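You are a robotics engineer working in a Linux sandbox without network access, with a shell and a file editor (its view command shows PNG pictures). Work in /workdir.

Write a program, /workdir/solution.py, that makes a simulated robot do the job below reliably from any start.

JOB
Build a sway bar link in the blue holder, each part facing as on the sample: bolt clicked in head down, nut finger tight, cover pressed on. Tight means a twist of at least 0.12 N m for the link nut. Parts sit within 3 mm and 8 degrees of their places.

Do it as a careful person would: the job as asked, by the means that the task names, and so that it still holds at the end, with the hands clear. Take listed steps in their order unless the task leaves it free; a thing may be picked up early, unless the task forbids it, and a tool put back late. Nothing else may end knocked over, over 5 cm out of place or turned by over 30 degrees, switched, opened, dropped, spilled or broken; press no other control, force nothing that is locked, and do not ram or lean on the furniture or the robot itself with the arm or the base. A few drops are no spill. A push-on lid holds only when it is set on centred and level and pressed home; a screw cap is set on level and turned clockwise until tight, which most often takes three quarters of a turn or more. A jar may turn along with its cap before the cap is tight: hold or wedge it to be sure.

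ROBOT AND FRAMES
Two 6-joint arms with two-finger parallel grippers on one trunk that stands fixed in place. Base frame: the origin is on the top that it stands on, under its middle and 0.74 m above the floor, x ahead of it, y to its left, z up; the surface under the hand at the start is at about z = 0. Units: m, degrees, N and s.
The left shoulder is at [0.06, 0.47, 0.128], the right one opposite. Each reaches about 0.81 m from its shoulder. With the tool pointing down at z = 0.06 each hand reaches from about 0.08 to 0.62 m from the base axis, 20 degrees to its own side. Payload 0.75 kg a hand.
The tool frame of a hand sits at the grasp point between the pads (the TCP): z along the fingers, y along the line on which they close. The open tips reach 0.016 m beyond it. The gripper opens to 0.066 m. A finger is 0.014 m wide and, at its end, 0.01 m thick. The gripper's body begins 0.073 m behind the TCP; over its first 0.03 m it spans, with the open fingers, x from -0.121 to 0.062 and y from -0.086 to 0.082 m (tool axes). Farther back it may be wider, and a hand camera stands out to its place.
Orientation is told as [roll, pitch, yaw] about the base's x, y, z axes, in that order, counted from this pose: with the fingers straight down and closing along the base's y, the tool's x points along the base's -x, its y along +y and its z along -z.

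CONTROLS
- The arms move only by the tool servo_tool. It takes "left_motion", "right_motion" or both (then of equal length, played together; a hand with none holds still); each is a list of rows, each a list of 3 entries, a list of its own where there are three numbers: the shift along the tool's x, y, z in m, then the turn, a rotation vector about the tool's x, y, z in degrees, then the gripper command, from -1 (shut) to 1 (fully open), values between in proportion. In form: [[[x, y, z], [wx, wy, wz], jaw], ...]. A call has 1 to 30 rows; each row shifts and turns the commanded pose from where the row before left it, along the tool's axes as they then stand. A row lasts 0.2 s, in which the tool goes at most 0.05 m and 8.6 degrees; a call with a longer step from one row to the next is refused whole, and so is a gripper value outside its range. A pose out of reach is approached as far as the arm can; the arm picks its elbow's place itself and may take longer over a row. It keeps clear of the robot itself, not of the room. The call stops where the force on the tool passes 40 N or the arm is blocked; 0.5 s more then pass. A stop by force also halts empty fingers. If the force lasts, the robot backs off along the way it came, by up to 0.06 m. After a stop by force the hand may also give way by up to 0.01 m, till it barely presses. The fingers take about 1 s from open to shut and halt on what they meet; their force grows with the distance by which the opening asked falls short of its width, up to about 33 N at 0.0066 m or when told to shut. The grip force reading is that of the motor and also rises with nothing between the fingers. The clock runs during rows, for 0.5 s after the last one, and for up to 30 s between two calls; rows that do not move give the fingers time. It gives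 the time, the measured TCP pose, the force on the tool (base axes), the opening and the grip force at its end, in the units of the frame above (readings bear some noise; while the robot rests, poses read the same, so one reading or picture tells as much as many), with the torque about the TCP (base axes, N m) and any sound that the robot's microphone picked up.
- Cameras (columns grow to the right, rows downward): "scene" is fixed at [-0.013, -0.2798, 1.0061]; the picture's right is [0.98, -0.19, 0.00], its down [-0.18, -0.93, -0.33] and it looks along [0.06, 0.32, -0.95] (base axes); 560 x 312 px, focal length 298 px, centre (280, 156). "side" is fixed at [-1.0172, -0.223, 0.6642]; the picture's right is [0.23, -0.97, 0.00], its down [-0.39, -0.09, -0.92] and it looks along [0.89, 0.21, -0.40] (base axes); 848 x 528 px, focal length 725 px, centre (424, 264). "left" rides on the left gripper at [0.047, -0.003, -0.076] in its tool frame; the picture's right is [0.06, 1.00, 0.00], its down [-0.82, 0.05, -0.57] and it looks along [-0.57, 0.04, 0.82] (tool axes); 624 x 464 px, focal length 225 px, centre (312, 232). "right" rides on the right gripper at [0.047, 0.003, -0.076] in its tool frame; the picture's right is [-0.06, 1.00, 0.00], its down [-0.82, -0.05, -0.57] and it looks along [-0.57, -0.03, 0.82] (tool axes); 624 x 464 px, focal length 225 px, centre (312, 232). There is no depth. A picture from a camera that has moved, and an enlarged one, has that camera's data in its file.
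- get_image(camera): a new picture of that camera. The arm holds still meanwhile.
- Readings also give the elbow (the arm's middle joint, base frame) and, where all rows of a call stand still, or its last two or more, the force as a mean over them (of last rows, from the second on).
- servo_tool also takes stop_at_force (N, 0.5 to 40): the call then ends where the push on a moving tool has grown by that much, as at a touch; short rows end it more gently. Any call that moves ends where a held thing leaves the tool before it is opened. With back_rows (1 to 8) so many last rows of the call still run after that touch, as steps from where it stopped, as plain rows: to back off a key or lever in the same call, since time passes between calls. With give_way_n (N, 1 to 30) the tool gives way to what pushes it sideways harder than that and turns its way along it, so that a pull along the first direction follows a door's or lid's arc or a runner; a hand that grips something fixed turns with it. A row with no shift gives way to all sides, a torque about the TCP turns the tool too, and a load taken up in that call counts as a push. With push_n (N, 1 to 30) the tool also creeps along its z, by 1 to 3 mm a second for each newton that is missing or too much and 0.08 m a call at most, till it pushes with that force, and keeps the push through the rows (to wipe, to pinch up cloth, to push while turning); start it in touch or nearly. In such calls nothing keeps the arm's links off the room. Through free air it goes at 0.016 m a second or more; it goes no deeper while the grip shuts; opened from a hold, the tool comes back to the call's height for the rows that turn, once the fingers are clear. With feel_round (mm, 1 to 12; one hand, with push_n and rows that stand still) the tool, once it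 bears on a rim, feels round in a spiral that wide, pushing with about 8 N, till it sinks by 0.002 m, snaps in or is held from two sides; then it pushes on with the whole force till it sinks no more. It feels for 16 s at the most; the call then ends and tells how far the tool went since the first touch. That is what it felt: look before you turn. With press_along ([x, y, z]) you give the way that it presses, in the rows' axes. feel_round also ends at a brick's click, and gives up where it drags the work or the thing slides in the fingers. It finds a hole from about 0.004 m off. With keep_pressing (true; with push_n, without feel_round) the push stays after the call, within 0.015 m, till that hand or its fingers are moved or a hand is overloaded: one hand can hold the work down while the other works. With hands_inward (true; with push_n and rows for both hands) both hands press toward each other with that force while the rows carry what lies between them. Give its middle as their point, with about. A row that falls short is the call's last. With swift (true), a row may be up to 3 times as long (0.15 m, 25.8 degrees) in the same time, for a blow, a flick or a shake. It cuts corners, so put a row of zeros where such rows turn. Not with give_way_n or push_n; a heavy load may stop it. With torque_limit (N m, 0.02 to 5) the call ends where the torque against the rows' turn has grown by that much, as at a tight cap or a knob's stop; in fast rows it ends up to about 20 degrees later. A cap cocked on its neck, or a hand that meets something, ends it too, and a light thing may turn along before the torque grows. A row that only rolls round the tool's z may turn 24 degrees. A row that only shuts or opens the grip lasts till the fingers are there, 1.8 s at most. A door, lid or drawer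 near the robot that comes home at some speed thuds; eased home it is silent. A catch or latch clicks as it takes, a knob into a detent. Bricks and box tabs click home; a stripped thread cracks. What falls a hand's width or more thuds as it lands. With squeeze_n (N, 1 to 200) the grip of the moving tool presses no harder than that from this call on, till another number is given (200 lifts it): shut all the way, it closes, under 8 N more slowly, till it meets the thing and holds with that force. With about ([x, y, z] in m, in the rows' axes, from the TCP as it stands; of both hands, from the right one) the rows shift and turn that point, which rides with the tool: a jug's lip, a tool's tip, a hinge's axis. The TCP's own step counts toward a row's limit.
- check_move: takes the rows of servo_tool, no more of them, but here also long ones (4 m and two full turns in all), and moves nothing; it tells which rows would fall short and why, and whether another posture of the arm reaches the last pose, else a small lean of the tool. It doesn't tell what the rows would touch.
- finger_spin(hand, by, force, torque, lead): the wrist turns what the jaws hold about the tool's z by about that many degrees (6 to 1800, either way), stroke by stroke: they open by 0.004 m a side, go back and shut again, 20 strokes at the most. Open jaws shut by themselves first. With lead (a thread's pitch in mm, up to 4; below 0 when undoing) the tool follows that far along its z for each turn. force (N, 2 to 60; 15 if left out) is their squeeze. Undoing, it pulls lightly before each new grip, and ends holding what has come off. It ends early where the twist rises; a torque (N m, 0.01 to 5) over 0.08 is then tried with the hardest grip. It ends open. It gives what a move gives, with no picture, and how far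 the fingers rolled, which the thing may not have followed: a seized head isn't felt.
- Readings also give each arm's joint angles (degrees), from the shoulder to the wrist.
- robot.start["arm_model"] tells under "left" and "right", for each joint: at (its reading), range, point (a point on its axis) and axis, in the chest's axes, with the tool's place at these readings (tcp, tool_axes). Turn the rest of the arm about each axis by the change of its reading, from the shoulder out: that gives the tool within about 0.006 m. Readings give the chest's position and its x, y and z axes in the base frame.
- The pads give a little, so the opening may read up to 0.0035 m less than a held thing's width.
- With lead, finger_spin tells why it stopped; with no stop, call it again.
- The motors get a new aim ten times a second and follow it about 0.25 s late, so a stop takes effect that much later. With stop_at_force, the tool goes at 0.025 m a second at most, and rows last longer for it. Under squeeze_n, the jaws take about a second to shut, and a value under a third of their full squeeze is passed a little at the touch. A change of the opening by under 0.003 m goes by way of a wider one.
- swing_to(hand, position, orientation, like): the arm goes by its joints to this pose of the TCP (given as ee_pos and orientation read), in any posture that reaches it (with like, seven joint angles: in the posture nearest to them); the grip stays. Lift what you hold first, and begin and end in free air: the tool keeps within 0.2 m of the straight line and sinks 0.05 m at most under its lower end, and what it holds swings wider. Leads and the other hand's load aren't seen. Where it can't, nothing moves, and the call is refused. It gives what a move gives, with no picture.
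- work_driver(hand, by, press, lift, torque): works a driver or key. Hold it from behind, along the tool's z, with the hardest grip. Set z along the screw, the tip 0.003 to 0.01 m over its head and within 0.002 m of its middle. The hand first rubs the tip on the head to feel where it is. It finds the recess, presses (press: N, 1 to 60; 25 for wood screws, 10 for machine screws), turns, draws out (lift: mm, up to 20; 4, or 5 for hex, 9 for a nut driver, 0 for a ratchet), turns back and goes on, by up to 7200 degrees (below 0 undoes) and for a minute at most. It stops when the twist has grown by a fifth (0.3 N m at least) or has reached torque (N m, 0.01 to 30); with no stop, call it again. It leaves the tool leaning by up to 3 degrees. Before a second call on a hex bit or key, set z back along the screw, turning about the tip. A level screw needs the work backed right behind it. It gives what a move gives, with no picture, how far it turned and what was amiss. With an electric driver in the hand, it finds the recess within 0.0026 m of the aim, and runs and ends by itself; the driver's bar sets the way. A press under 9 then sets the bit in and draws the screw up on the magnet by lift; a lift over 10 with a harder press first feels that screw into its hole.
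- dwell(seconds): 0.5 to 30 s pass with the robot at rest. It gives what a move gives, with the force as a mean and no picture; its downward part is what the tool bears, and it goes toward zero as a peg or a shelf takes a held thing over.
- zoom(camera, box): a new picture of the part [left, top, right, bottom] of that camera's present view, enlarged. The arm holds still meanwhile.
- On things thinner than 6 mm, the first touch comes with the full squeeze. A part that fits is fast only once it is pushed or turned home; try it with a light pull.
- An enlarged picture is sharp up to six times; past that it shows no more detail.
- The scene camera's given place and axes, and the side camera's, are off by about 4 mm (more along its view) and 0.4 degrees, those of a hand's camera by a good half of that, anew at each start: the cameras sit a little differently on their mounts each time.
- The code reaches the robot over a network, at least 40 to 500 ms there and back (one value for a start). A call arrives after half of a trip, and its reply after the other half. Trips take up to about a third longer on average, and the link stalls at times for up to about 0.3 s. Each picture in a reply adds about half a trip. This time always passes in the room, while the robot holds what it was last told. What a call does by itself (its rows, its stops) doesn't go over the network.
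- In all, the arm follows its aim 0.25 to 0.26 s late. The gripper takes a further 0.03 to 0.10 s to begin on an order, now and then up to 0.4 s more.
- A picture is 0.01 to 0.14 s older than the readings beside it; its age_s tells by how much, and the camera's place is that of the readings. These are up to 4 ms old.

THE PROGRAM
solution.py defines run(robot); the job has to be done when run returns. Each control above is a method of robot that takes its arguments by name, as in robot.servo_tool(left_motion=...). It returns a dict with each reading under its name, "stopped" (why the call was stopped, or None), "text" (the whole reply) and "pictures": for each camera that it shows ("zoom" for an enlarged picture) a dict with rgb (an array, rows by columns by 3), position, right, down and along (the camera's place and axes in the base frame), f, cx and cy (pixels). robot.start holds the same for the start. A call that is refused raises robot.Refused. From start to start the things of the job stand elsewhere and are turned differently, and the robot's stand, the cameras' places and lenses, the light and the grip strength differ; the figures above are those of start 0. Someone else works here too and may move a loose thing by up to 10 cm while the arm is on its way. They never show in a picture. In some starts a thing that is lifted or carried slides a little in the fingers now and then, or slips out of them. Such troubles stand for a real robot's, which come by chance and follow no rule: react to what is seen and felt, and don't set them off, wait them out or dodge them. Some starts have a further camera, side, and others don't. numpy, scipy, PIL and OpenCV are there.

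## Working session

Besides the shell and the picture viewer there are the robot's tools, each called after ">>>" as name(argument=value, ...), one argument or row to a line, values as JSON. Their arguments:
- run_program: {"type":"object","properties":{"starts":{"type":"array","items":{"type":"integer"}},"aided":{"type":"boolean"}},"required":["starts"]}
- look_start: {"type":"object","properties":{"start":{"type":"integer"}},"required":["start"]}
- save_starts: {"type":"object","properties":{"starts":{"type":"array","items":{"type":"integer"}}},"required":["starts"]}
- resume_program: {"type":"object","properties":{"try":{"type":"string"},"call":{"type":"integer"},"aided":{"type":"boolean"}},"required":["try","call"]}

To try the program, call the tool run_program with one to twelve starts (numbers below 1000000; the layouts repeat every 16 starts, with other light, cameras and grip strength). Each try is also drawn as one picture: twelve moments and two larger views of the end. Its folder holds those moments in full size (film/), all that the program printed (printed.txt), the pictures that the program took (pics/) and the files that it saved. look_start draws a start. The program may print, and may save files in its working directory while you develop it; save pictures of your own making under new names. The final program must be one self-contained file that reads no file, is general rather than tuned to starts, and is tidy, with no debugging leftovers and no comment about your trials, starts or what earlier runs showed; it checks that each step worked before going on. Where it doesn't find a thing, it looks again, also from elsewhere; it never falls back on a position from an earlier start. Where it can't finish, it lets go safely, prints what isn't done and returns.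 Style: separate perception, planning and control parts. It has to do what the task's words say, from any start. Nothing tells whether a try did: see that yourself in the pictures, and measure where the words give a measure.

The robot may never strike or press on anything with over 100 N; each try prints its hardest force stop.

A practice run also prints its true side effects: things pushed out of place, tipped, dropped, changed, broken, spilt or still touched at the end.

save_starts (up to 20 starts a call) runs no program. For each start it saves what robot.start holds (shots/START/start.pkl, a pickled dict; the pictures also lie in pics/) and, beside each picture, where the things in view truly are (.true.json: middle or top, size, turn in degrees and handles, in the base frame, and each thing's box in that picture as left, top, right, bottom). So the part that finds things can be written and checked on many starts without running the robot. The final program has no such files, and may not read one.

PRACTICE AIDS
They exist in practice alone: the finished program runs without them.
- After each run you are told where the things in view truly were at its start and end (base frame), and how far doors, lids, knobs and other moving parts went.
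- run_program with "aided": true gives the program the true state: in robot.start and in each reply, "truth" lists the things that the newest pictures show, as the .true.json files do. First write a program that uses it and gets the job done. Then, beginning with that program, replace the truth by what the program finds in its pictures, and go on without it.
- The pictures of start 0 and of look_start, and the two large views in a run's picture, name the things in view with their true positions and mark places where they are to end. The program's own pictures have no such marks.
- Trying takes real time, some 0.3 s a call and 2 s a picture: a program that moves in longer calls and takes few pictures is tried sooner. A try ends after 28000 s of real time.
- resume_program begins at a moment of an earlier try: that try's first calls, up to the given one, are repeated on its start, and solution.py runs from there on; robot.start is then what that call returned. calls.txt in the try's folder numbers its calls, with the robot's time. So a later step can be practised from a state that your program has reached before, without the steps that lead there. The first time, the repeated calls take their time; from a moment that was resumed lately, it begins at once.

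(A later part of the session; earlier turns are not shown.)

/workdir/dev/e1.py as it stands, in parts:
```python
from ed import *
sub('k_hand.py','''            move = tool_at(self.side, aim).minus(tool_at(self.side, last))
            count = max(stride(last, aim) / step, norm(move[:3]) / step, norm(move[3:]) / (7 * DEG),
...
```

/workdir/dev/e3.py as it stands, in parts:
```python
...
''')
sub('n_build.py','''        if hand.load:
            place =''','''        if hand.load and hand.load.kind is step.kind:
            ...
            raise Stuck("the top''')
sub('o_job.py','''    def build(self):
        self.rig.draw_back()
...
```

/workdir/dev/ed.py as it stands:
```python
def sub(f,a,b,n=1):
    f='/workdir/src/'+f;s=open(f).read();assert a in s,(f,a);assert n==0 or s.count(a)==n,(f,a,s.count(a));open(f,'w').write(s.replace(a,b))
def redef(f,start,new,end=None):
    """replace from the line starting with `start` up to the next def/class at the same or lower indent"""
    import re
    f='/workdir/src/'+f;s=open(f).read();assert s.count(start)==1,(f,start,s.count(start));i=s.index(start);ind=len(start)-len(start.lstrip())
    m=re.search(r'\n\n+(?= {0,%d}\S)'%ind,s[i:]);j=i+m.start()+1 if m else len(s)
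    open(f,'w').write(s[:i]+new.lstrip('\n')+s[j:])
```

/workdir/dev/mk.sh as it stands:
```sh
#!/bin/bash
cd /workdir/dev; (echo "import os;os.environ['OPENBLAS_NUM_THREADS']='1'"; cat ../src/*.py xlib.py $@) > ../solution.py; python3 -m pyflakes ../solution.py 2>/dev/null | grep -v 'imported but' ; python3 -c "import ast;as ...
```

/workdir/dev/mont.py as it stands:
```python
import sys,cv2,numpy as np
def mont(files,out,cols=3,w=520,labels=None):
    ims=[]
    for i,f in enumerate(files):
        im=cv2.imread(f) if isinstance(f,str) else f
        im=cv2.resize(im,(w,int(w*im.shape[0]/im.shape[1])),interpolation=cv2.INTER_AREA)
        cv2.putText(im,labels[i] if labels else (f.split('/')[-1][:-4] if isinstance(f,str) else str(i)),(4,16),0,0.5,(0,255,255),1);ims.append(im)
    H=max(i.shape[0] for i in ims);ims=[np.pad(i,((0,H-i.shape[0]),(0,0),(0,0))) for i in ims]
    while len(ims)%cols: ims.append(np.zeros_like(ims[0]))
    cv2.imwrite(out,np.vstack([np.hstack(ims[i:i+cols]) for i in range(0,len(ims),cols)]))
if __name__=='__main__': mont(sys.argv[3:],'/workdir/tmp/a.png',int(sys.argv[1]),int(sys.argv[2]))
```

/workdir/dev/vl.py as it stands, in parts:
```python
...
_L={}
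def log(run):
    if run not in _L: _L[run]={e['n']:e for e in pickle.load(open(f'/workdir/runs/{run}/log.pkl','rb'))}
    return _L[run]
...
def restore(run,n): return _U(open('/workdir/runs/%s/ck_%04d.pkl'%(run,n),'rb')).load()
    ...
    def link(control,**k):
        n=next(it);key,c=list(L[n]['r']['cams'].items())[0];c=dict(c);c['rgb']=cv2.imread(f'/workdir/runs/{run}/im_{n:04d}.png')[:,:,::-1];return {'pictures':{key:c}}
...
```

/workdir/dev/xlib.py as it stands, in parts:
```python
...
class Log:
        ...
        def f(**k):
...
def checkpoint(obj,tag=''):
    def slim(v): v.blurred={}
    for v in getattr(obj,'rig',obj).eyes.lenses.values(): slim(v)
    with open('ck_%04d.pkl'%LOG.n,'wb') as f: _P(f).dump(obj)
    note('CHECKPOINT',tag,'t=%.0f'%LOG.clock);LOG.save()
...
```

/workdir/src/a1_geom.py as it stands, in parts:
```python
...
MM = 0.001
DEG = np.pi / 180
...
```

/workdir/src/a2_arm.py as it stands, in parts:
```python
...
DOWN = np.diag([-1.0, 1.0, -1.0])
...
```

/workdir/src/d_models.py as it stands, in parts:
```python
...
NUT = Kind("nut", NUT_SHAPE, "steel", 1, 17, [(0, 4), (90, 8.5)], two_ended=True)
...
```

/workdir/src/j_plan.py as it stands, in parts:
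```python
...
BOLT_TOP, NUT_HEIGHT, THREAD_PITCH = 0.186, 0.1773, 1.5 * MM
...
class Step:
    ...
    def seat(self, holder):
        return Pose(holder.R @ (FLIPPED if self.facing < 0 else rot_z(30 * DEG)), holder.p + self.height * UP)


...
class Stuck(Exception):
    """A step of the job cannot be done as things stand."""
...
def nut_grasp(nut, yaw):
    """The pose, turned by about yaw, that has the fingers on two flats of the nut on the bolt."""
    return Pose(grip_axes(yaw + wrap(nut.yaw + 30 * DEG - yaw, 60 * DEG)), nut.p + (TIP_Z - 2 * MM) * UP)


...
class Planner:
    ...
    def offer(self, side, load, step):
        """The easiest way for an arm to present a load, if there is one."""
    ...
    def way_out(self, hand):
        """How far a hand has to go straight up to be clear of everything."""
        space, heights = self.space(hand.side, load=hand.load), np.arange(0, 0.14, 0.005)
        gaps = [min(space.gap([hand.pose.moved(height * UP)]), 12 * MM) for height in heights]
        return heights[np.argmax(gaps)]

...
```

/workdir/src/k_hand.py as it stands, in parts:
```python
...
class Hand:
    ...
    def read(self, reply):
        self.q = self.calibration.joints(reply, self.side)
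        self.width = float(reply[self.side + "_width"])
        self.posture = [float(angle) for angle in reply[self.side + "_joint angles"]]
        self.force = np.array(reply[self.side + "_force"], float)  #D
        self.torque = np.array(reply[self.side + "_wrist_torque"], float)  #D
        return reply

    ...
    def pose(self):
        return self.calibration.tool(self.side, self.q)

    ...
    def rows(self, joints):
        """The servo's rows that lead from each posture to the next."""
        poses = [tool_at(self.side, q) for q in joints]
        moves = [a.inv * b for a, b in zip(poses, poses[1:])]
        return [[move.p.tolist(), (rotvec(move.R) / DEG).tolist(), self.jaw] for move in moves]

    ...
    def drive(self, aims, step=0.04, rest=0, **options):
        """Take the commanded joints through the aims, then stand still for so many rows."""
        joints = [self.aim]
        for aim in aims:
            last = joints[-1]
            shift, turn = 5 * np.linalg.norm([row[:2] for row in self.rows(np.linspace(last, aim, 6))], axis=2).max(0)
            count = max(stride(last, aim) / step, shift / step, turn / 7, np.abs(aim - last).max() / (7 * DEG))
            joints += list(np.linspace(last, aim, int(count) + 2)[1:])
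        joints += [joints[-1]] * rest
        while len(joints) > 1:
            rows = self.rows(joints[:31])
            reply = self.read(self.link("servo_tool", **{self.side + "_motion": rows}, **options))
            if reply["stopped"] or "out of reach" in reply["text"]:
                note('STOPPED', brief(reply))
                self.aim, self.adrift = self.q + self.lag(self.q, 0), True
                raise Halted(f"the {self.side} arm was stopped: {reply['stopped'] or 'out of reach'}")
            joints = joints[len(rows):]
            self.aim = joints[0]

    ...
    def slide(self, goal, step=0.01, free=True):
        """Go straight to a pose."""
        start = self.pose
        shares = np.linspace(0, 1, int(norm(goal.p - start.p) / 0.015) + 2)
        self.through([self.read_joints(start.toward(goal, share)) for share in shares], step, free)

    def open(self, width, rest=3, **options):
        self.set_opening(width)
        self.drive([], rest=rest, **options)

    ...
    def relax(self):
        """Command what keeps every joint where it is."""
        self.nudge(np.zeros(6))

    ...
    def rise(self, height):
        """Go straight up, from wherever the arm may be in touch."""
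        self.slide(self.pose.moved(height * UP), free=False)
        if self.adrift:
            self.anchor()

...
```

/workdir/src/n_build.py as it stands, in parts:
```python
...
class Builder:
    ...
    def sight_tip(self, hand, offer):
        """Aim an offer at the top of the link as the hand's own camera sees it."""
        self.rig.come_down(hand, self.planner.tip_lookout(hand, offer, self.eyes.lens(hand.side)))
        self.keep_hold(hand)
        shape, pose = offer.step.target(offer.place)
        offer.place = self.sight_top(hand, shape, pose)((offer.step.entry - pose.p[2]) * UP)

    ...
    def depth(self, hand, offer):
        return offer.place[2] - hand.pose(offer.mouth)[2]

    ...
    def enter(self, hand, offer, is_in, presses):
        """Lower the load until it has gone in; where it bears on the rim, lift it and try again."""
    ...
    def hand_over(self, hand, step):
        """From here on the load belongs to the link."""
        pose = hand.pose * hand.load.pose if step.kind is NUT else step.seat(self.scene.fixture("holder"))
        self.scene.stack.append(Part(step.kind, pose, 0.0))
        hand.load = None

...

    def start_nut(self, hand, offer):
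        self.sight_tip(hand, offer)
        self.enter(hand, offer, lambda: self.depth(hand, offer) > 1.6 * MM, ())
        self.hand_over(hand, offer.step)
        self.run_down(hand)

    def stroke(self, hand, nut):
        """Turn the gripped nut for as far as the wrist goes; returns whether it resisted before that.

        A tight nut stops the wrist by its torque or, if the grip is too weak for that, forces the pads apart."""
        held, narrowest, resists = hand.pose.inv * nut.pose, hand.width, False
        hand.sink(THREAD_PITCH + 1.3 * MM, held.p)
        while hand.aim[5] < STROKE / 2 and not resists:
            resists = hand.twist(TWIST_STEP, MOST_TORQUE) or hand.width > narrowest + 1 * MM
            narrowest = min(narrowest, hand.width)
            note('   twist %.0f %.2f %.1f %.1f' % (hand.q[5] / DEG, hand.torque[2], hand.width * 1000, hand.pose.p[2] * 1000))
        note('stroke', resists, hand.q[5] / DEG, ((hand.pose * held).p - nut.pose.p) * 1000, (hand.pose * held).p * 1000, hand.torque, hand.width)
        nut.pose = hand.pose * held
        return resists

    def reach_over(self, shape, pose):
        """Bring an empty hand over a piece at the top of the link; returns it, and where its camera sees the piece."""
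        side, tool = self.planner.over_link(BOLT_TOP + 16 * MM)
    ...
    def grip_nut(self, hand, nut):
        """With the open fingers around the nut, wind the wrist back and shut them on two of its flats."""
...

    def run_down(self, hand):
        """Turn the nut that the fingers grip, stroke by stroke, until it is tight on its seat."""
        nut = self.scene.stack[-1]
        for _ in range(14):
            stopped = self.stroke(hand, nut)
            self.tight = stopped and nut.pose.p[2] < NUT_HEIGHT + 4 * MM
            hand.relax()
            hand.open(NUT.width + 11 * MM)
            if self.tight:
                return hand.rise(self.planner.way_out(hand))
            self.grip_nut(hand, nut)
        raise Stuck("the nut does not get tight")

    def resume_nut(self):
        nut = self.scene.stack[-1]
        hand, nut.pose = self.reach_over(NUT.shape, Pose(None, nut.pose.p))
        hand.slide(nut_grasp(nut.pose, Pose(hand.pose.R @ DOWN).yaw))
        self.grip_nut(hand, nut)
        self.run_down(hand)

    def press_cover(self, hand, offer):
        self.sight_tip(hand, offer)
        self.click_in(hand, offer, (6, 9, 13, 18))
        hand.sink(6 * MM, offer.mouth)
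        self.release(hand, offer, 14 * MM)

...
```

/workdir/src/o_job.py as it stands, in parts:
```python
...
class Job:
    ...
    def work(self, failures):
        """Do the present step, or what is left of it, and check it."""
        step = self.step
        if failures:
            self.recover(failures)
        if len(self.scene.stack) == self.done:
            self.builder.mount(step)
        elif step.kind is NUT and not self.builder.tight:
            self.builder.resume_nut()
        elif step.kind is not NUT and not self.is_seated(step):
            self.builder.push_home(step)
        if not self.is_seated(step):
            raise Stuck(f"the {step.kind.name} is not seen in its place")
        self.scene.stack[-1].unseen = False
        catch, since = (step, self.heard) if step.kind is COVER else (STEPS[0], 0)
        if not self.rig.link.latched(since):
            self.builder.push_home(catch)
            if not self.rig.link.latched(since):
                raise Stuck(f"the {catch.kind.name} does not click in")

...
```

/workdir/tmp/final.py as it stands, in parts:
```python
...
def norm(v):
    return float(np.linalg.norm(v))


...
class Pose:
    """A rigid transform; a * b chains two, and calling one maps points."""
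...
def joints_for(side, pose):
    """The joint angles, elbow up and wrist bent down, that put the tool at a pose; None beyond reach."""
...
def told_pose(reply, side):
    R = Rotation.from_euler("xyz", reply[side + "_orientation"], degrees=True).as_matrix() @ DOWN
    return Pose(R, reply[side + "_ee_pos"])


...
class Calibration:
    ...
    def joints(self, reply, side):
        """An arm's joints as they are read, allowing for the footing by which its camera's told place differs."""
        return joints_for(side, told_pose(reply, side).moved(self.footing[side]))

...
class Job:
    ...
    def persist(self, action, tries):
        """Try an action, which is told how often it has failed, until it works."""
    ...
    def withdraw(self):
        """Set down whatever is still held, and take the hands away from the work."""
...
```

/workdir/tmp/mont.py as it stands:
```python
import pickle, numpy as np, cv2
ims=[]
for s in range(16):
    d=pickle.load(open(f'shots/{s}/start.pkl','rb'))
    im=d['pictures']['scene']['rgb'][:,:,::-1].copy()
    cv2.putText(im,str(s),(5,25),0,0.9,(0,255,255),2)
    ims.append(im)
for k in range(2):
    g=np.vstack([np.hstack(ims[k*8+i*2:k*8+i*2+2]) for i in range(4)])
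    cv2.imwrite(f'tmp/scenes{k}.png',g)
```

```bash
cd /workdir/dev; cat > q2.py <<'EOF'
from vl import *
run,a,b=sys.argv[1],int(sys.argv[2]),int(sys.argv[3]);L=log(run);prev=None
for n in range(a,b+1):
    e=L[n];r=e['r'];ar=e['args']
    if e['fn']!='servo_tool': print(n,e['fn']);continue
    s='left' if 'left_motion' in ar else 'right';rows=ar[s+'_motion'];T=told_pose(r,s);q=joints_for(s,T)
    M=Pose()
    for row in rows: M=M*Pose(Rotation.from_rotvec(np.array(row[1])*DEG).as_matrix(),row[0])
    if prev is not None:
        dq=(joints_for(s,prev[0]*M)-prev[1])/DEG
        print(n,len(rows),'cmd',dq,'got',(q-prev[1])/DEG,'dp',(T.p-prev[0].p)*1000,'F',r[s+'_force'],'w %.1f'%(r[s+'_width']*1000))
    prev=(T,q)
print(q/DEG)
EOF
nt(){ awk -F'[][]' -v a=$2 -v b=$3 '$2>=a && $2<=b' ../runs/$1/notes.txt | grep -v '   twist' | cut -c1-200; }; python3 q2.py 054_start154 517 532; nt 054_start152 465 490; python3 q2.py 054_start152 472 486; nt 054_start156 244 268;  python3 q2.py 054_start156 245 256
```

```text
518 30 cmd [  -0.     -0.      0.      0.     -0.   -209.32] got [   0.02   -0.48    1.01    0.14   -0.55 -208.88] dp [-0.6 -0.4 -0.5] F [1.7, 20.9, 9.0] w 28.5
519 13 cmd [  0.   -0.    0.    0.   -0.  -90.7] got [  0.01   0.3   -0.67  -0.06   0.3  -90.75] dp [0.1 0.5 0.5] F [-1.6, -19.8, -11.2] w 28.5
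520 zoom
521 14 cmd [-0.25 -5.36  6.26  0.64 -4.54  0.46] got [-0.14 -4.69  6.95  0.51 -4.96 -0.23] dp [ 0.  -1.7  8.6] F [2.9, 32.9, 10.5] w 28.5
522 7 cmd [ 0.15  3.14 -0.66 -0.39  0.76 -0.2 ] got [-0.02  0.86 -0.01 -0.14  0.55 -0.06] dp [ 0.5 -0.9 -7.8] F [-2.3, -30.1, -12.1] w 28.5
523 7 cmd [-0.02 -2.86 -0.04  0.36 -0.16 -0.06] got [-0.02  0.17 -1.49  0.26  0.72  0.08] dp [-0.7  0.8  5.8] F [0.9, 11.5, -2.4] w 28.5
524 7 cmd [-0.02  3.38 -1.02 -0.33  1.05  0.07] got [ 0.01  0.47  0.12 -0.31  0.3  -0.08] dp [ 0.8 -0.8 -4.8] F [-1.3, -12.4, -3.5] w 28.5
525 7 cmd [ 0.01 -2.87  0.09  0.33 -0.23 -0.07] got [ 0.   -0.44 -0.7   0.22  0.32  0.02] dp [-0.8 -0.2  7.5] F [2.7, 22.2, 5.5] w 28.5
526 7 cmd [-0.01  3.23 -0.52 -0.34  0.62  0.01] got [ 0.03  0.78 -0.21 -0.38  0.25  0.02] dp [ 1.   0.4 -6. ] F [0.8, 4.1, 6.1] w 28.5
527 2 cmd [ 0.03 -0.63 -0.2   0.34  0.11  0.03] got [-0.03  0.32 -0.39  0.09  0.5  -0.05] dp [-0.1 -0.6 -1. ] F [-2.5, -23.8, -10.9] w 28.5
528 5 cmd [-0.02 -1.81 -0.52  0.13 -0.23 -0.05] got [ 0.05 -0.   -0.82  0.31 -0.08  0.03] dp [-1.3  2.   3.9] F [-1.0, -6.3, -9.5] w 28.5
529 7 cmd [ 0.04  3.11 -0.54 -0.47  0.91  0.02] got [-0.02  0.49 -0.02 -0.15  0.31  0.03] dp [ 0.6 -0.5 -4.3] F [0.7, 9.4, 6.6] w 28.5
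530 7 cmd [-0.02 -2.85  0.02  0.21  0.07  0.03] got [ 0.01 -0.1  -0.8   0.21  0.86  0.  ] dp [-1.  -1.5  4.9] F [1.7, 18.8, 3.2] w 28.5
531 3 cmd [ 0.02  0.87 -1.17  0.19  0.46 -0.01] got [-0.   -0.13  0.09  0.05 -0.38  0.04] dp [0.  1.  0.7] F [1.5, 21.9, 6.6] w 28.5
532 3 cmd [0. 0. 0. 0. 0. 0.] got [-0.01  0.43 -1.59 -0.02  1.01 -0.09] dp [ 0.  -0.1  3.8] F [-1.6, -12.5, -9.5] w 0.0
[  84.55   43.3    27.31   -4.72  111.09 -141.42]
[466] refit nut 0.72 [0.24 0.33 0.11 0.06 0.12 0.08] [  54.51 -222.37   23.21]
[466] settled 0 [-0.22 -0.36  0.09] 0.45 [-0.33 -0.15 -0.28] drift [0. 0. 0. 0. 0. 0.] [ 0.07  0.13 -0.01  0.    0.    0.14]
[467] settled 0 [ 0.13 -0.44  0.04] 0.47 [-0.1  -0.13 -0.25] drift [0. 0. 0. 0. 0. 0.] [ 0.09  0.12 -0.   -0.03  0.05  0.3 ]
[468] gripped 16.2 [ 0.26 -0.21 -0.45]
[470] load 0.69 [ 0.09 -0.04 -0.17  0.13 -0.04 -0.15] [ 0.36 -0.04 13.58] [ -0.23   0.19 -57.3 ]
[470] OFFER right cost 1.4 [ 83.3   37.41  38.47   0.18 103.88   3.35]
[470] CHECKPOINT held nut t=823
[472] settled 0 [ 1.45  0.5  -1.49] 1.44 [-0.23 -0.16  0.16] drift [0. 0. 0. 0. 0. 0.] [ 0.05  0.36 -0.64  0.03  0.44  0.09]
[473] load 0.67 [ 0.01 -0.    0.02 -0.05  0.06  0.03] [ 0.37 -0.04 13.6 ] [ -0.28   0.14 -57.29]
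[474] sight 0.64 176 [-0.2   1.03  1.07 -0.4   0.15  0.04] [119.92  48.57 175.07]
[482] BLOCKED 7 [-0.06 -0.96 -3.85] drift [ 0.   -0.39  0.72 -0.13 -0.86  0.  ] [ 0.05 -0.05  0.1  -0.1  -0.39  0.07]
[483] UNSETTLED [-0.18 -0.55 -9.32] [0.23 0.26 0.17] drift [ 0.   -0.19  0.36 -0.06 -0.43  0.  ] [ 0.05  0.15 -0.26 -0.04  0.03  0.07]
[484] load 0.69 [-0.01 -0.01  0.03  0.13 -0.05  0.06] [ 0.36 -0.06 13.63] [ -0.24   0.27 -57.29]
[488] settled 3 [-0.28  0.05 -2.36] 0.4 [-0.    0.35  0.17] drift [ 0.   -0.22  0.   -0.04 -0.18  0.  ] [ 0.04 -0.05 -0.31 -0.08 -0.04  0.02]
[489] load 0.68 [ 0.01 -0.   -0.03 -0.03  0.08  0.03] [ 0.38 -0.06 13.6 ] [ -0.32   0.24 -57.29]
[490] settled 1 [-0.38 -0.23 -1.69] 0.6 [0.07 0.31 0.17] drift [ 0.    0.02  0.    0.   -0.02  0.  ] [ 0.04 -0.03 -0.31 -0.08 -0.06  0.02]
473 zoom
474 zoom
475 5 cmd [ 0.16 -3.44  2.29 -0.01  1.71  0.03] got [ 0.02 -0.65  1.26 -0.08  1.69 -0.03] dp [-1.  -9.4 -1. ] F [3.0, 29.1, 7.3] w 16.2
476 7 cmd [ 0.02  3.16 -0.65 -0.23  0.15  0.19] got [-0.04  0.55 -0.33  0.11  0.48  0.  ] dp [ 0.  -0.2 -3.4] F [-0.1, 4.3, 5.5] w 16.2
477 2 cmd [-0.05 -0.57 -0.33  0.02 -0.29  0.  ] got [ 0.04  0.23 -0.89 -0.1   0.46  0.03] dp [0.1 0.6 2.4] F [-3.2, -22.0, -8.5] w 16.2
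478 3 cmd [ 0.04  1.12 -0.65 -0.1   0.85  0.03] got [ 0.    0.71 -0.35 -0.31  0.34  0.04] dp [ 1.1  0.4 -4.8] F [-3.8, -24.9, -10.7] w 16.2
479 7 cmd [-0.01 -2.72 -0.42  0.4   0.24  0.04] got [ 0.04 -0.13 -0.8   0.53  0.63 -0.11] dp [-2.2 -0.5  5.3] F [0.5, 5.4, -3.6] w 16.2
480 7 cmd [ 0.05  3.03 -0.48 -0.54  0.31 -0.11] got [ 0.01  0.16 -0.19 -0.42 -0.07  0.1 ] dp [ 1.4  0.7 -0.5] F [-0.3, -5.5, 1.6] w 16.2
481 1 cmd [ 0.01  0.15 -0.18  0.15  0.2   0.1 ] got [-0.02  0.42 -0.15  0.    0.13 -0.01] dp [ 0.2  0.4 -3.1] F [-3.0, -17.3, -5.3] w 16.2
482 2 cmd [-0.02 -0.58 -0.15  0.01  0.18 -0.01] got [ 0.01  0.25 -1.43  0.01  0.98 -0.06] dp [-0.1 -0.2  4.9] F [1.4, 1.5, 2.6] w 16.2
483 3 cmd [ 0.    0.04 -1.48  0.08  0.7  -0.05] got [ 0.02 -0.07 -0.97 -0.1   0.64  0.01] dp [ 0.1 -0.5  5.5] F [-0.9, -12.1, -3.3] w 16.2
484 zoom
485 6 cmd [-0.18 -3.71  4.48  0.38 -2.97 -0.2 ] got [-0.03 -2.17  5.17  0.48 -3.7   0.05] dp [-1.5 -0.4 -6.1] F [3.0, 30.2, 9.6] w 16.2
486 7 cmd [ 0.16  3.   -0.35 -0.5   0.4   0.23] got [-0.06  0.73 -0.37 -0.41  0.55 -0.03] dp [ 1.9 -0.3 -4.9] F [-1.8, -16.7, -5.1] w 16.2
[ 83.15  37.88  37.35   1.95 102.96   0.48]
[245] refit spacer 0.64 [-0.1  -0.15  0.25  0.02  0.07 -0.06] [57.6  59.21  8.47]
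[246] settled 1 [-0.37 -0.13  0.83] 0.4 [ 0.15 -0.43 -0.62] drift [ 0.   -0.03  0.   -0.14  0.09  0.  ] [-0.17 -0.18  0.47 -0.34 -0.32  0.1 ]
[254] BLOCKED 7 [-0.16  0.23 -2.09] drift [ 0.    0.85  0.    0.17 -0.4  -0.08] [-0.21  0.83  0.43 -0.15 -0.89  0.03]
[255] UNSETTLED [-0.15  0.12 -2.09] [ 0.15 -0.71 -0.54] drift [ 0.    0.42  0.    0.09 -0.2  -0.04] [-0.21  0.41  0.43 -0.24 -0.69  0.06]
[256] gripped 15.3 [0.98 2.09 1.44]
[258] load 0.59 [-0.34  0.24  1.17 -0.01 -0.91 -1.36] [10.59  0.24 16.83] [-57.28   0.31  -1.27]
[258] OFFER left cost 2.9 [-56.58  35.84  75.15 -75.52 120.13 115.59]
[258] CHECKPOINT held spacer t=504
[265] UNSETTLED [ 1.1   0.33 -2.84] [ 0.05  0.34 -0.07] drift [0.   0.07 0.   0.   0.08 0.  ] [-0.12 -0.03  0.39 -0.35 -0.06  0.24]
[266] load 0.71 [ 0.48 -0.14  0.3  -0.17 -2.68  0.71] [11.07  0.1  17.13] [-57.16  -0.41  -3.94]
[267] sight 0.57 133 [-2.97  0.89  1.65 -0.09 -0.04 -0.  ] [118.35  48.74 175.65]
245 zoom
247 5 cmd [-0.73  3.14 -0.91  0.24 -2.96  0.47] got [-0.43  2.71 -0.46 -0.34 -1.98  0.63] dp [ -2.   -4.9 -14.6] F [0.2, 23.7, 13.7] w 24.1
248 2 cmd [ 0.21  0.12  0.52 -0.55 -0.32 -0.05] got [ 0.13  0.09 -0.05 -0.64 -0.31  0.32] dp [ 0.1 -1.4  0.1] F [1.7, 9.1, 17.3] w 24.1
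249 1 cmd [ 0.13  0.15 -0.05 -0.07  0.02  0.25] got [ 0.02  0.   -0.   -0.01  0.    0.02] dp [0.1 0.  0. ] F [1.1, 10.3, 20.2] w 23.4
250 1 cmd [ 0.02  0.13  0.   -0.01 -0.05  0.02] got [-0.02  0.01 -0.01  0.06 -0.02 -0.17] dp [ 0.  -0.1  0. ] F [0.9, 11.0, 21.2] w 23.9
251 1 cmd [-0.02  0.13 -0.01  0.06  0.27 -0.16] got [ 0.05  0.    0.02 -0.19  0.03  0.19] dp [ 0.   0.2 -0.1] F [1.2, 10.7, 18.6] w 23.6
252 1 cmd [ 0.05  0.12  0.03 -0.17 -0.32  0.17] got [0. 0. 0. 0. 0. 0.] dp [0. 0. 0.] F [1.4, 14.8, 20.6] w 23.6
253 1 cmd [-0.    0.12  0.    0.   -0.06 -0.  ] got [-0.    0.01 -0.02  0.    0.01 -0.01] dp [ 0.  -0.1  0. ] F [-0.2, 16.7, 22.2] w 23.9
254 1 cmd [-0.    0.12 -0.02  0.   -0.03 -0.01] got [-0.    0.   -0.03  0.01  0.03 -0.01] dp [ 0.  -0.1  0.1] F [-0.3, 17.4, 26.5] w 23.7
255 3 cmd [ 0.   -1.28 -0.06 -0.08  0.51  0.03] got [ 0.05  0.   -0.   -0.18  0.06  0.17] dp [0.  0.1 0. ] F [0.1, 10.3, 12.9] w 23.6
256 4 cmd [0. 0. 0. 0. 0. 0.] got [-0.03  0.07  0.01 -0.   -0.55 -0.14] dp [ 0.3 -1.6  0. ] F [1.3, 4.3, 6.3] w 15.3
[-85.01  12.11 119.96 -13.29  30.81 -58.4 ]
```

```bash
cd /workdir/dev; cat > t12.py <<'EOF'
from vl import *
D=[]
for d in sorted(glob.glob('/workdir/runs/054_*')+glob.glob('/workdir/runs/05[01]_*')+glob.glob('/workdir/runs/047_*')):
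    run=os.path.basename(d);L=log(run)
    for n,e in L.items():
        if e['fn']!='servo_tool' or n+1 not in L or e['r']['stopped']: continue
        s='left' if 'left_motion' in e['args'] else 'right';f=L[n+1]
        q=joints_for(s,told_pose(e['r'],s))
        if q is None: continue
        if f['fn']=='servo_tool' and s+'_motion' in f['args'] and not np.any([r[:2] for r in f['args'][s+'_motion']]):
            q2=joints_for(s,told_pose(f['r'],s));D.append((q[2]/DEG,abs(q2-q)[2]/DEG,norm(told_pose(f['r'],s).p-told_pose(e['r'],s).p)*1000,0))
        elif f['fn']=='zoom' and f['args']['camera']==s and s+'_ee_pos' in f['r']:
            q2=joints_for(s,told_pose(f['r'],s));D.append((q[2]/DEG,abs(q2-q)[2]/DEG,norm(told_pose(f['r'],s).p-told_pose(e['r'],s).p)*1000,1))
    del _L[run]
D=np.array(D)
for k in (0,1):
  for a,b in ((20,30),(30,35),(35,40),(40,45),(45,50),(50,60),(60,80),(80,180)):
    m=(D[:,0]>a)&(D[:,0]<=b)&(D[:,3]==k)
    if m.any(): print(k,a,b,m.sum(),'elbow',np.percentile(D[m,1],[50,90,100]),'mm',np.percentile(D[m,2],[50,90,100]))
EOF
sed -i 's/del _L\[run\]/import vl;del vl._L[run]/' t12.py; python3 t12.py
```

```text
0 20 30 4 elbow [0.61 1.3  1.59] mm [3.47 3.75 3.8 ]
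0 30 35 10 elbow [0.25 0.54 0.66] mm [1.16 2.19 3.31]
0 35 40 41 elbow [0.2  0.57 0.71] mm [0.93 2.58 6.65]
0 40 45 71 elbow [0.16 0.59 0.77] mm [0.75 2.17 4.3 ]
0 45 50 13 elbow [0.12 0.38 0.73] mm [1.05 2.32 4.02]
0 50 60 24 elbow [0.07 0.16 0.43] mm [0.46 1.38 1.96]
0 60 80 223 elbow [0.05 0.16 0.63] mm [0.45 1.37 3.35]
0 80 180 537 elbow [0.04 0.14 0.56] mm [0.54 1.37 4.85]
```

```bash
cd /workdir/dev; ls; for f in y3.py y4.py y6.py; do echo "# $f"; head -20 $f; done; grep CHECKPOINT ../runs/054_start154/notes.txt | tail -5; head -3 ../runs/054_start154/calls.txt | cut -c1-150
```

```text
an1.py
ba.pkl
ba.py
both.sh
c1.py
c2.py
c3.py
c4.py
c5.py
c6.py
c7.py
c8.py
c9.py
cal.pkl
cal2.pkl
cm.py
cm2.py
e1.py
e2.py
e3.py
e4.py
ed.py
final.py
finger.pkl
g1.py
g10.py
g11.py
g12.py
g13.py
g14.py
g15.py
g16.py
g17.py
g18.py
g19.py
g2.py
g20.py
g21.py
g22.py
g23.py
g24.py
g25.py
g26.py
g27.py
g3.py
g30.py
g31.py
g32.py
g33.py
g34.py
g35.py
g4.py
g40.py
g41.py
g42.py
g43.py
g5.py
g6.py
g7.py
g8.py
g9.py
kin.py
lags.py
mk.sh
mont.py
q.py
q2.py
rep.sh
sag.py
t1.py
t10.py
t11.py
t12.py
t2.py
t3.py
t4.py
t5.py
t6.py
t7.py
t8.py
t9.py
vl.py
x1.py
x10.py
x11.py
x12.py
x2.py
x3.py
x4.py
x5.py
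x6.py
x7.py
x8.py
x9.py
xlib.py
y1.py
y2.py
y3.py
y4.py
y5.py
y6.py
y7.py
y8.py
z1.py
z2.py
z3.py
z4.py
# y3.py
def sample_pic(rig):
    if rig.scene.sample is None: note('NO SAMPLE');return
    try:
        h=rig.look_at(rig.scene.sample+0.1*UP,40*DEG,0.16);rig.eyes.at(h.side,[rig.scene.sample,rig.scene.sample+0.19*UP],15*MM);note('SAMPLEPIC')
    except Stuck as e: note('sample',e)
def nut_cover(rig,variant):
    B=Builder(rig);sc=rig.scene
    hand,offer=B.handling.fetch(STEPS[10]);side=hand.side
    note('OFFER',side,offer.cost,joints_for(side,offer.tool())/DEG)
    B.sight_tip(hand,offer)
    pos=lambda: (hand.pose(offer.mouth)-offer.place)*1000
    def pic():
        v=rig.eyes.at(hand.side,corners(WASHER.shape,Pose(None,offer.place)),2*MM);note('   pic',pos(),tr('link nut'),tr('cover'),tr('link bolt'))
    B.hover(hand,offer);pic()
    hand.sink(5*MM-B.depth(hand,offer),offer.mouth);note('sunk',pos(),hand.force);pic()
    if variant:
        for k in range(2):
            hand.drive([hand.aim+np.eye(6)[5]*min(70*DEG,(160*DEG-hand.aim[5]))],0.04);note('turned',pos(),hand.force);pic()
    for k in range(5):
        r=hand.spin(900,lead=1.5,torque=0.2)
# y4.py
def main(robot):
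    quiet();rig=Rig(robot);rig.get_bearings();sc=rig.scene
    note({k:sc.fixture(k).p*1000 for k in sc.fixtures},rig.calibration.footing['right']*1000,sc.sample)
    checkpoint(rig,'bearings')
# y6.py
quiet()
_check=Handling.check_load;_take=Handling.take
ARMED=[];RNG=None
def take(self,grasp):
    self.fresh=True;_take(self,grasp)
def check_load(self,hand):
    if getattr(self,'fresh',False) and ARMED and hand.load.kind is ARMED[0] and hand.holds:
        ARMED.pop(0);d=RNG.uniform(*SIDEWAYS)*MM*heading(RNG.uniform(0,7))+RNG.uniform(0,30)*MM*UP
        try: hand.slide(hand.pose.moved(d))
        except Stuck: pass
        note('DROPPING',hand.load.kind.name,hand.pose.p*1000);hand.open(hand.width+8*MM);hand.open(0)
    self.fresh=False
    return _check(self,hand)
Handling.take=take;Handling.check_load=check_load
SIDEWAYS=(2,25)
def begin(robot):
    global RNG
    RNG=np.random.default_rng(int(abs(robot.start['left_ee_pos'][0])*1e4+robot.start['pictures']['scene']['f']*1e3))
    job=Job(robot);job.rig.draw_back();job.persist(lambda f: job.rig.get_bearings(),3);checkpoint(job,'bearings');job.persist(job.prepare,8)
    return job
[456] CHECKPOINT held washer t=812
[473] CHECKPOINT step 10 t=837
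[487] CHECKPOINT held nut t=858
[737] CHECKPOINT step 11 t=1286
[751] CHECKPOINT held cover t=1311
1 3.7 s servo_tool
2 4.6 s swing_to
3 10.7 s servo_tool
```

```bash
cd /workdir/dev; python3 - <<'EOF'
from ed import *
sub('k_hand.py','''        """Take the commanded joints through the aims, then stand still for so many rows."""''','''        """Take the commanded joints through the aims, then stand still for so many rows, and longer near the arm's
        full stretch, where the servo is slow to arrive."""''')
sub('k_hand.py','''        joints += [joints[-1]] * rest
''','''        joints += [joints[-1]] * (rest + int(np.clip((54 * DEG - joints[-1][2]) / (3 * DEG), 0, 8)))
''')
EOF
cat > res.sh <<'EOF'
#!/bin/bash
# res.sh RUN CALL LASTSTEP [extra files]: build a program that goes on from a Job checkpoint
cd /workdir/dev; cat > y9.py <<EOT
def main(robot):
    job=restore('$1',$2)
    try:
        while job.done<=$3:
            checkpoint(job,'step %d'%job.done);job.persist(job.work,10);job.done,job.heard=job.done+1,len(job.rig.link.sounds)
    except Stuck as e: print('STOPPED',e)
    job.withdraw()
EOT
./mk.sh ${@:4} y9.py
EOF
chmod +x res.sh; cat > nt.sh <<'EOF'
#!/bin/bash
awk -F'[][]' -v a=$2 -v b=$3 '$2>=a && $2<=b' /workdir/runs/$1/notes.txt | grep -v "${4:-   twist}" | cut -c1-${5:-170}
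EOF
chmod +x nt.sh; ./res.sh 054_start154 473 11 y5.py
```

```text
(no output)
```

>>> resume_program(
  try="054_start154",
  call=473,
)

```text
start 154: the program ran to its end; ended at 1590 s after 301 calls; force stops 0; side effects: none; picture: runs/055_start154/film.png
truly, at the start (base frame, m): dished washer middle [0.205, 0.226, 0.023], turned -114.0 degrees; red bushing middle [0.325, 0.345, 0.01], turned 83.0 degrees; red bushing middle [0.105, -0.14, 0.029], turned -95.0 degrees; dished washer middle [0.23, -0.216, 0.018], turned -95.0 degrees; black spacer middle [0.194, 0.039, 0.028], turned 16.0 degrees; dished washer middle [0.17, -0.146, 0.023], turned -95.0 degrees; red bushing middle [0.137, 0.027, 0.018], turned 167.0 degrees; red bushing middle [0.264, 0.199, 0.029], turned -114.0 degrees; dished washer middle [0.172, 0.311, 0.018], turned -114.0 degrees; long link bolt middle [0.291, 0.259, 0.091], turned -114.0 degrees; link nut middle [0.1, -0.205, 0.023], turned -95.0 degrees; yellow nut cover middle [0.211, -0.012, 0.009], turned -140.0 degrees; sample link middle [0.34, -0.04, 0.094], turned -90.0 degrees; sample sign middle [0.34, -0.165, 0.023], turned -90.0 degrees; nut board middle [0.167, -0.181, 0.013], turned -95.0 degrees; bolt board middle [0.219, 0.258, 0.017], turned -114.0 degrees
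truly, at the end (base frame, m): dished washer middle [0.12, 0.05, 0.132], turned -139.0 degrees; red bushing middle [0.12, 0.05, 0.141], turned -146.0 degrees; red bushing middle [0.12, 0.05, 0.062], turned -81.0 degrees; dished washer middle [0.12, 0.049, 0.07], turned -73.0 degrees; black spacer middle [0.12, 0.05, 0.101], turned 50.0 degrees; dished washer middle [0.12, 0.05, 0.032], turned -97.0 degrees; red bushing middle [0.119, 0.05, 0.041], turned -153.0 degrees; red bushing middle [0.12, 0.05, 0.161], turned -100.0 degrees; dished washer middle [0.12, 0.05, 0.17], turned -47.0 degrees; long link bolt middle [0.12, 0.05, 0.104], turned -150.0 degrees; link nut middle [0.12, 0.05, 0.178], turned -124.0 degrees; yellow nut cover middle [0.12, 0.05, 0.183], turned -149.0 degrees; washer fluid jug middle [0.54, -0.42, 0.135], turned -82.0 degrees; bolt board middle [0.219, 0.258, 0.017], turned -114.0 degrees; grease tube middle [0.54, 0.41, 0.075], turned -96.0 degrees; nut board middle [0.167, -0.181, 0.013], turned -95.0 degrees
```

```bash
cd /workdir/dev; ls ../runs | tail -2; ./nt.sh $(ls ../runs | tail -1) 473 900 '   twist\|load' 130
```

```text
054_start157
055_start154
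[473] CHECKPOINT step 10 t=0
[476] TAKE nut ('nut board', 3) right cost 1.9 clearance 7 bite 2.5 axis [ 0.  0. -1.]
[480] refit nut 0.71 [ 1.13  1.11 -0.13 -0.64  0.68  0.02] [ 102.19 -203.64   22.87]
[482] refit nut 0.71 [-0.18  0.34  0.42  0.24 -0.54 -0.09] [ 102.02 -203.3    23.28]
[483] settled 1 [-0.28  1.3   1.07] 0.98 [0.37 0.05 0.06] drift [ 0.    0.    0.    0.01 -0.09  0.  ] [ 0.01 -0.05 -0.02  0.01  0.
[484] settled 0 [-0.24 -0.92 -0.45] 0.77 [ 0.1  -0.01 -0.3 ] drift [0. 0. 0. 0. 0. 0.] [ 0.01 -0.11  0.1   0.01 -0.1  -0.01]
[485] gripped 16.6 [ 0.57 -0.32 -0.44]
[487] OFFER right cost 1.5 [ 83.26  39.36  34.99   0.11 105.61   3.29]
[487] CHECKPOINT held nut t=854
[489] settled 0 [-0.33 -0.27 -1.38] 0.6 [-0.1  -0.19  0.11] drift [0. 0. 0. 0. 0. 0.] [-0.03 -0.46  0.65 -0.01 -0.25 -0.02]
[491] sight 0.61 165 [-0.09  1.04  1.34 -0.77  0.15  0.07] [121.24  52.28 175.34]
[500] settled 8 [-0.61 -0.13  1.04] 0.6 [-0.22  0.32  0.01] drift [ 0.   -0.13 -0.01  0.13  0.08  0.  ] [-0.03 -0.3   0.35  0.12 -
[501] settled 0 [-0.58 -0.41  1.52] 0.61 [0.02 0.21 0.03] drift [0. 0. 0. 0. 0. 0.] [-0.03 -0.3   0.35  0.12 -0.07 -0.02]
[502] sunk [-0.03  0.22 -2.26]
[512] stroke False 158.94746046571544 [-0.25 -1.08 -0.78] [120.95  51.44 188.3 ] [-0.42  0.16  0.07] 0.0166
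[517] sight 0.68 340 [-0.54  0.11  0.06 -0.25 -0.46 -0.05] [120.41  51.54 188.37]
[524] settled 7 [ 0.19  0.55 -0.67] 0.5 [-0.66 -0.61  0.09] drift [ 0.    0.62 -0.09 -0.13  0.52  0.  ] [-0.03  0.32  0.26 -0.    
[525] gripped 16.3 -140.86630972408847
[544] stroke False 165.01553973823803 [ 0.18 -0.14 -2.52] [120.59  51.41 185.85] [0.19 0.   0.12] 0.0163
[549] sight 0.69 354 [-0.03  0.18  1.43 -0.26 -0.5   0.08] [120.56  51.59 187.28]
[553] settled 4 [ 0.27  0.59 -0.84] 0.56 [-0.21 -0.96  0.22] drift [ 0.   -0.25  0.    0.   -0.28  0.01] [-0.03  0.07  0.26 -0.   
[554] gripped 16.5 -134.9349038536598
[572] stroke False 154.01516039314419 [ 0.44  0.08 -2.  ] [121.    51.67 185.27] [ 0.41 -0.02  0.08] 0.0165
[577] sight 0.65 337 [-0.56 -0.08  0.68 -0.15 -0.3  -0.05] [120.45  51.6  185.96]
[583] settled 6 [-0.04  0.42  0.03] 0.42 [ 0.68 -1.16  0.14] drift [ 0.   -0.27  0.2  -0.05 -0.35  0.  ] [-0.03 -0.2   0.46 -0.06 
[584] gripped 16.4 -145.89277865212412
[603] stroke False 159.9536211366444 [ 0.42 -0.04 -1.93] [120.86  51.55 184.03] [ 0.34 -0.02  0.06] 0.0164
[608] sight 0.73 339 [-0.5  -0.07  0.78 -0.11 -0.38 -0.  ] [120.37  51.49 184.81]
[622] UNSETTLED [0.71 0.69 3.81] [-0.68  0.45  0.01] drift [-0.01  0.12 -0.01  0.02  0.57 -0.  ] [-0.03 -0.08  0.45 -0.04  0.39 -0
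[623] gripped 16.1 -139.85573123563336
[642] stroke False 166.20047038507508 [ 0.6   0.07 -2.15] [120.97  51.55 182.65] [-0.27  0.17  0.08] 0.0161
[647] sight 0.68 343 [-0.47 -0.02  0.67 -0.29 -0.31 -0.36] [120.5   51.53 183.33]
[660] settled 13 [ 0.03  0.35 -1.33] 0.21 [-1.03  0.36  0.21] drift [ 0.    0.17 -0.5   0.05  0.12 -0.03] [-0.03  0.09 -0.05  0.02
[661] gripped 16.0 -133.26914995334153
[679] stroke False 155.695563059677 [ 0.49  0.12 -2.33] [120.99  51.65 181.  ] [-0.03  0.19  0.04] 0.016
[684] sight 0.68 333 [-0.29 -0.39  0.79 -0.2  -0.16  0.24] [120.7   51.26 181.79]
[686] settled 2 [ 0.16  0.57 -0.41] 0.55 [-0.19  0.01  0.49] drift [ 0.    0.    0.   -0.1  -0.14  0.  ] [-0.03  0.09 -0.05 -0.09 
[687] gripped 16.1 -144.12549610251762
[706] stroke False 161.79580669926779 [ 0.63  0.41 -1.94] [121.33  51.67 179.86] [ 0.25 -0.01  0.1 ] 0.0161
[711] sight 0.61 347 [-0.9  -0.22  0.96 -0.31 -0.02 -0.62] [120.43  51.45 180.82]
[720] settled 9 [-0.12  0.55  0.23] 0.58 [ 0.67 -0.76  0.12] drift [ 0.   -0.19  0.02 -0.08 -0.12 -0.06] [-0.03 -0.1  -0.03 -0.16 
[721] gripped 16.2 -138.06838158435642
[738] stroke True 133.80207488788812 [ 0.61  0.6  -2.09] [121.04  52.05 178.73] [-0.23  0.04  0.07] 0.0177
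[745] sight 0.61 187 [ 0.03 -0.27  0.74 -0.39  0.22 25.39] [121.36  50.98 178.04]
[745] CHECKPOINT step 11 t=1542
[747] examined cover [212.34 -10.92   8.95] [-0.1   0.07  0.99] -> [212.01 -13.44   8.42] [ 0. -0.  1.] [(0.71, 0), (0.71, 0), (0.
[747] TAKE cover None left cost 0.5 clearance 7 bite 4.0 axis [ 0.05 -0.16 -0.99]
[749] refit cover 0.74 [-0.11 -0.05  0.53 -0.06 -0.    0.  ] [211.9  -13.49   8.95]
[751] refit cover 0.73 [-0.04 -0.36  0.45  0.04  0.03 -0.  ] [211.87 -13.84   9.4 ]
[751] settled 0 [-0.7  -0.65  0.45] 0.92 [-0.02  0.17 -0.18] drift [0. 0. 0. 0. 0. 0.] [ 0.09 -0.05  0.1  -0.07 -0.21  0.07]
[752] settled 0 [-0.59 -0.31  0.15] 0.67 [-0.03  0.01 -0.2 ] drift [0. 0. 0. 0. 0. 0.] [ 0.09 -0.05  0.1  -0.07 -0.21  0.1 ]
[753] gripped 25.8 [ 1.96 -0.42 -0.47]
[755] OFFER left cost 1.2 [-81.85   5.63  88.61   0.44  75.09  -1.93]
[755] CHECKPOINT held cover t=1560
[757] settled 0 [ 0.18 -1.3  -0.51] 1.15 [ 0.08 -0.01  0.11] drift [0. 0. 0. 0. 0. 0.] [ 0.07  0.1  -0.06 -0.05 -0.01 -0.03]
[759] sight 0.34 240 [ 0.01 -1.09  0.54  0.99  0.92 -0.51] [121.34  50.16 177.84]
[762] settled 2 [0.31 0.26 1.34] 0.34 [ 0.15 -0.14  0.08] drift [ 0.   -0.11  0.    0.03  0.04  0.  ] [ 0.07  0.1  -0.15 -0.02  0.
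[763] settled 0 [0.22 0.7  1.  ] 0.6 [0.27 0.04 0.02] drift [0. 0. 0. 0. 0. 0.] [ 0.07  0.1  -0.15 -0.02  0.13 -0.03]
[764] sunk [ 0.08 -0.72 -6.61]
[765] HEARD heard: snap
[765] pressed 6 [-0.38 -0.19 -7.49] [-2.5 13.6  7. ]
[771] sight 0.73 221 [ 0.39 -2.25 -0.84  0.01  0.14  0.  ] [121.72  49.   180.86]
```

```bash
cd /workdir/dev; python3 - <<'EOF'
from ed import *
redef('n_build.py','    def start_nut','''
    def start_nut(self, hand, offer):
        self.sight_tip(hand, offer)
        self.enter(hand, offer, lambda: self.depth(hand, offer) > 1.6 * MM, ())
        self.hand_over(hand, offer.step)
        self.stroke(hand, self.scene.stack[-1])
        hand.rise(self.planner.way_out(hand))
        self.run_down()
''')
sub('n_build.py','''        """Turn the gripped nut for as far as the wrist goes; returns whether it resisted before that.
''','''        """Turn the gripped nut for as far as the wrist goes, and let go; returns whether it resisted before that.
''')
sub('n_build.py','''        nut.pose = hand.pose * held
        return resists
''','''        nut.pose = hand.pose * held
        hand.relax()
        hand.open(NUT.width + 11 * MM)
        return resists
''')
redef('n_build.py','    def run_down','''
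    def run_down(self):
        """With the nearer arm, turn the started nut stroke by stroke until it is tight on its seat."""
        nut = self.scene.stack[-1]
        hand, nut.pose = self.reach_over(NUT.shape, Pose(None, nut.pose.p))
        hand.slide(nut_grasp(nut.pose, Pose(hand.pose.R @ DOWN).yaw))
        for _ in range(14):
            self.grip_nut(hand, nut)
            self.tight = self.stroke(hand, nut) and nut.pose.p[2] < NUT_HEIGHT + 4 * MM
            if self.tight:
                return hand.rise(self.planner.way_out(hand))
        raise Stuck("the nut does not get tight")
''')
s=open('/workdir/src/n_build.py').read();a=s.index('    def resume_nut');b=s.index('    def press_cover');open('/workdir/src/n_build.py','w').write(s[:a]+s[b:])
sub('o_job.py','self.builder.resume_nut()','self.builder.run_down()')
EOF
sed -n '/def reach_over/,/def grip_nut/p' ../src/n_build.py; ./res.sh 054_start154 473 10 y5.py
```

```text
    def reach_over(self, shape, pose):
        """Bring an empty hand over a piece at the top of the link; returns it, and where its camera sees the piece."""
        side, tool = self.planner.over_link(BOLT_TOP + 16 * MM)
        hand = self.rig.hands[side]
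        hand.set_opening(NUT.width + 11 * MM)
        self.rig.come_down(hand, tool)
        pose = self.sight_top(hand, shape, pose)
        hand.settle(tool.moved(flat(pose.p - tool.p)), TIP_Z * UP)
        return hand, pose

    def grip_nut(self, hand, nut):
```

>>> resume_program(
  try="054_start154",
  call=473,
)

```text
start 154: the program ran to its end; ended at 1325 s after 272 calls; force stops 0; side effects: none; picture: runs/056_start154/film.png
truly, at the start (base frame, m): dished washer middle [0.205, 0.226, 0.023], turned -114.0 degrees; red bushing middle [0.325, 0.345, 0.01], turned 83.0 degrees; red bushing middle [0.105, -0.14, 0.029], turned -95.0 degrees; dished washer middle [0.23, -0.216, 0.018], turned -95.0 degrees; black spacer middle [0.194, 0.039, 0.028], turned 16.0 degrees; dished washer middle [0.17, -0.146, 0.023], turned -95.0 degrees; red bushing middle [0.137, 0.027, 0.018], turned 167.0 degrees; red bushing middle [0.264, 0.199, 0.029], turned -114.0 degrees; dished washer middle [0.172, 0.311, 0.018], turned -114.0 degrees; long link bolt middle [0.291, 0.259, 0.091], turned -114.0 degrees; link nut middle [0.1, -0.205, 0.023], turned -95.0 degrees; yellow nut cover middle [0.211, -0.012, 0.009], turned -140.0 degrees; sample link middle [0.34, -0.04, 0.094], turned -90.0 degrees; sample sign middle [0.34, -0.165, 0.023], turned -90.0 degrees; nut board middle [0.167, -0.181, 0.013], turned -95.0 degrees; bolt board middle [0.219, 0.258, 0.017], turned -114.0 degrees
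truly, at the end (base frame, m): dished washer middle [0.12, 0.05, 0.132], turned -141.0 degrees; red bushing middle [0.12, 0.05, 0.141], turned -148.0 degrees; red bushing middle [0.12, 0.05, 0.062], turned -81.0 degrees; dished washer middle [0.12, 0.049, 0.07], turned -73.0 degrees; black spacer middle [0.12, 0.05, 0.101], turned 50.0 degrees; dished washer middle [0.12, 0.05, 0.032], turned -98.0 degrees; red bushing middle [0.119, 0.05, 0.041], turned -153.0 degrees; red bushing middle [0.12, 0.05, 0.161], turned -146.0 degrees; dished washer middle [0.12, 0.05, 0.17], turned -117.0 degrees; long link bolt middle [0.12, 0.05, 0.104], turned -150.0 degrees; link nut middle [0.12, 0.05, 0.178], turned -112.0 degrees; yellow nut cover middle [0.211, -0.012, 0.009], turned -140.0 degrees; washer fluid jug middle [0.54, -0.42, 0.135], turned -82.0 degrees; bolt board middle [0.219, 0.258, 0.017], turned -114.0 degrees; grease tube middle [0.54, 0.41, 0.075], turned -96.0 degrees; sample sign middle [0.34, -0.165, 0.023], turned -90.0 degrees
```

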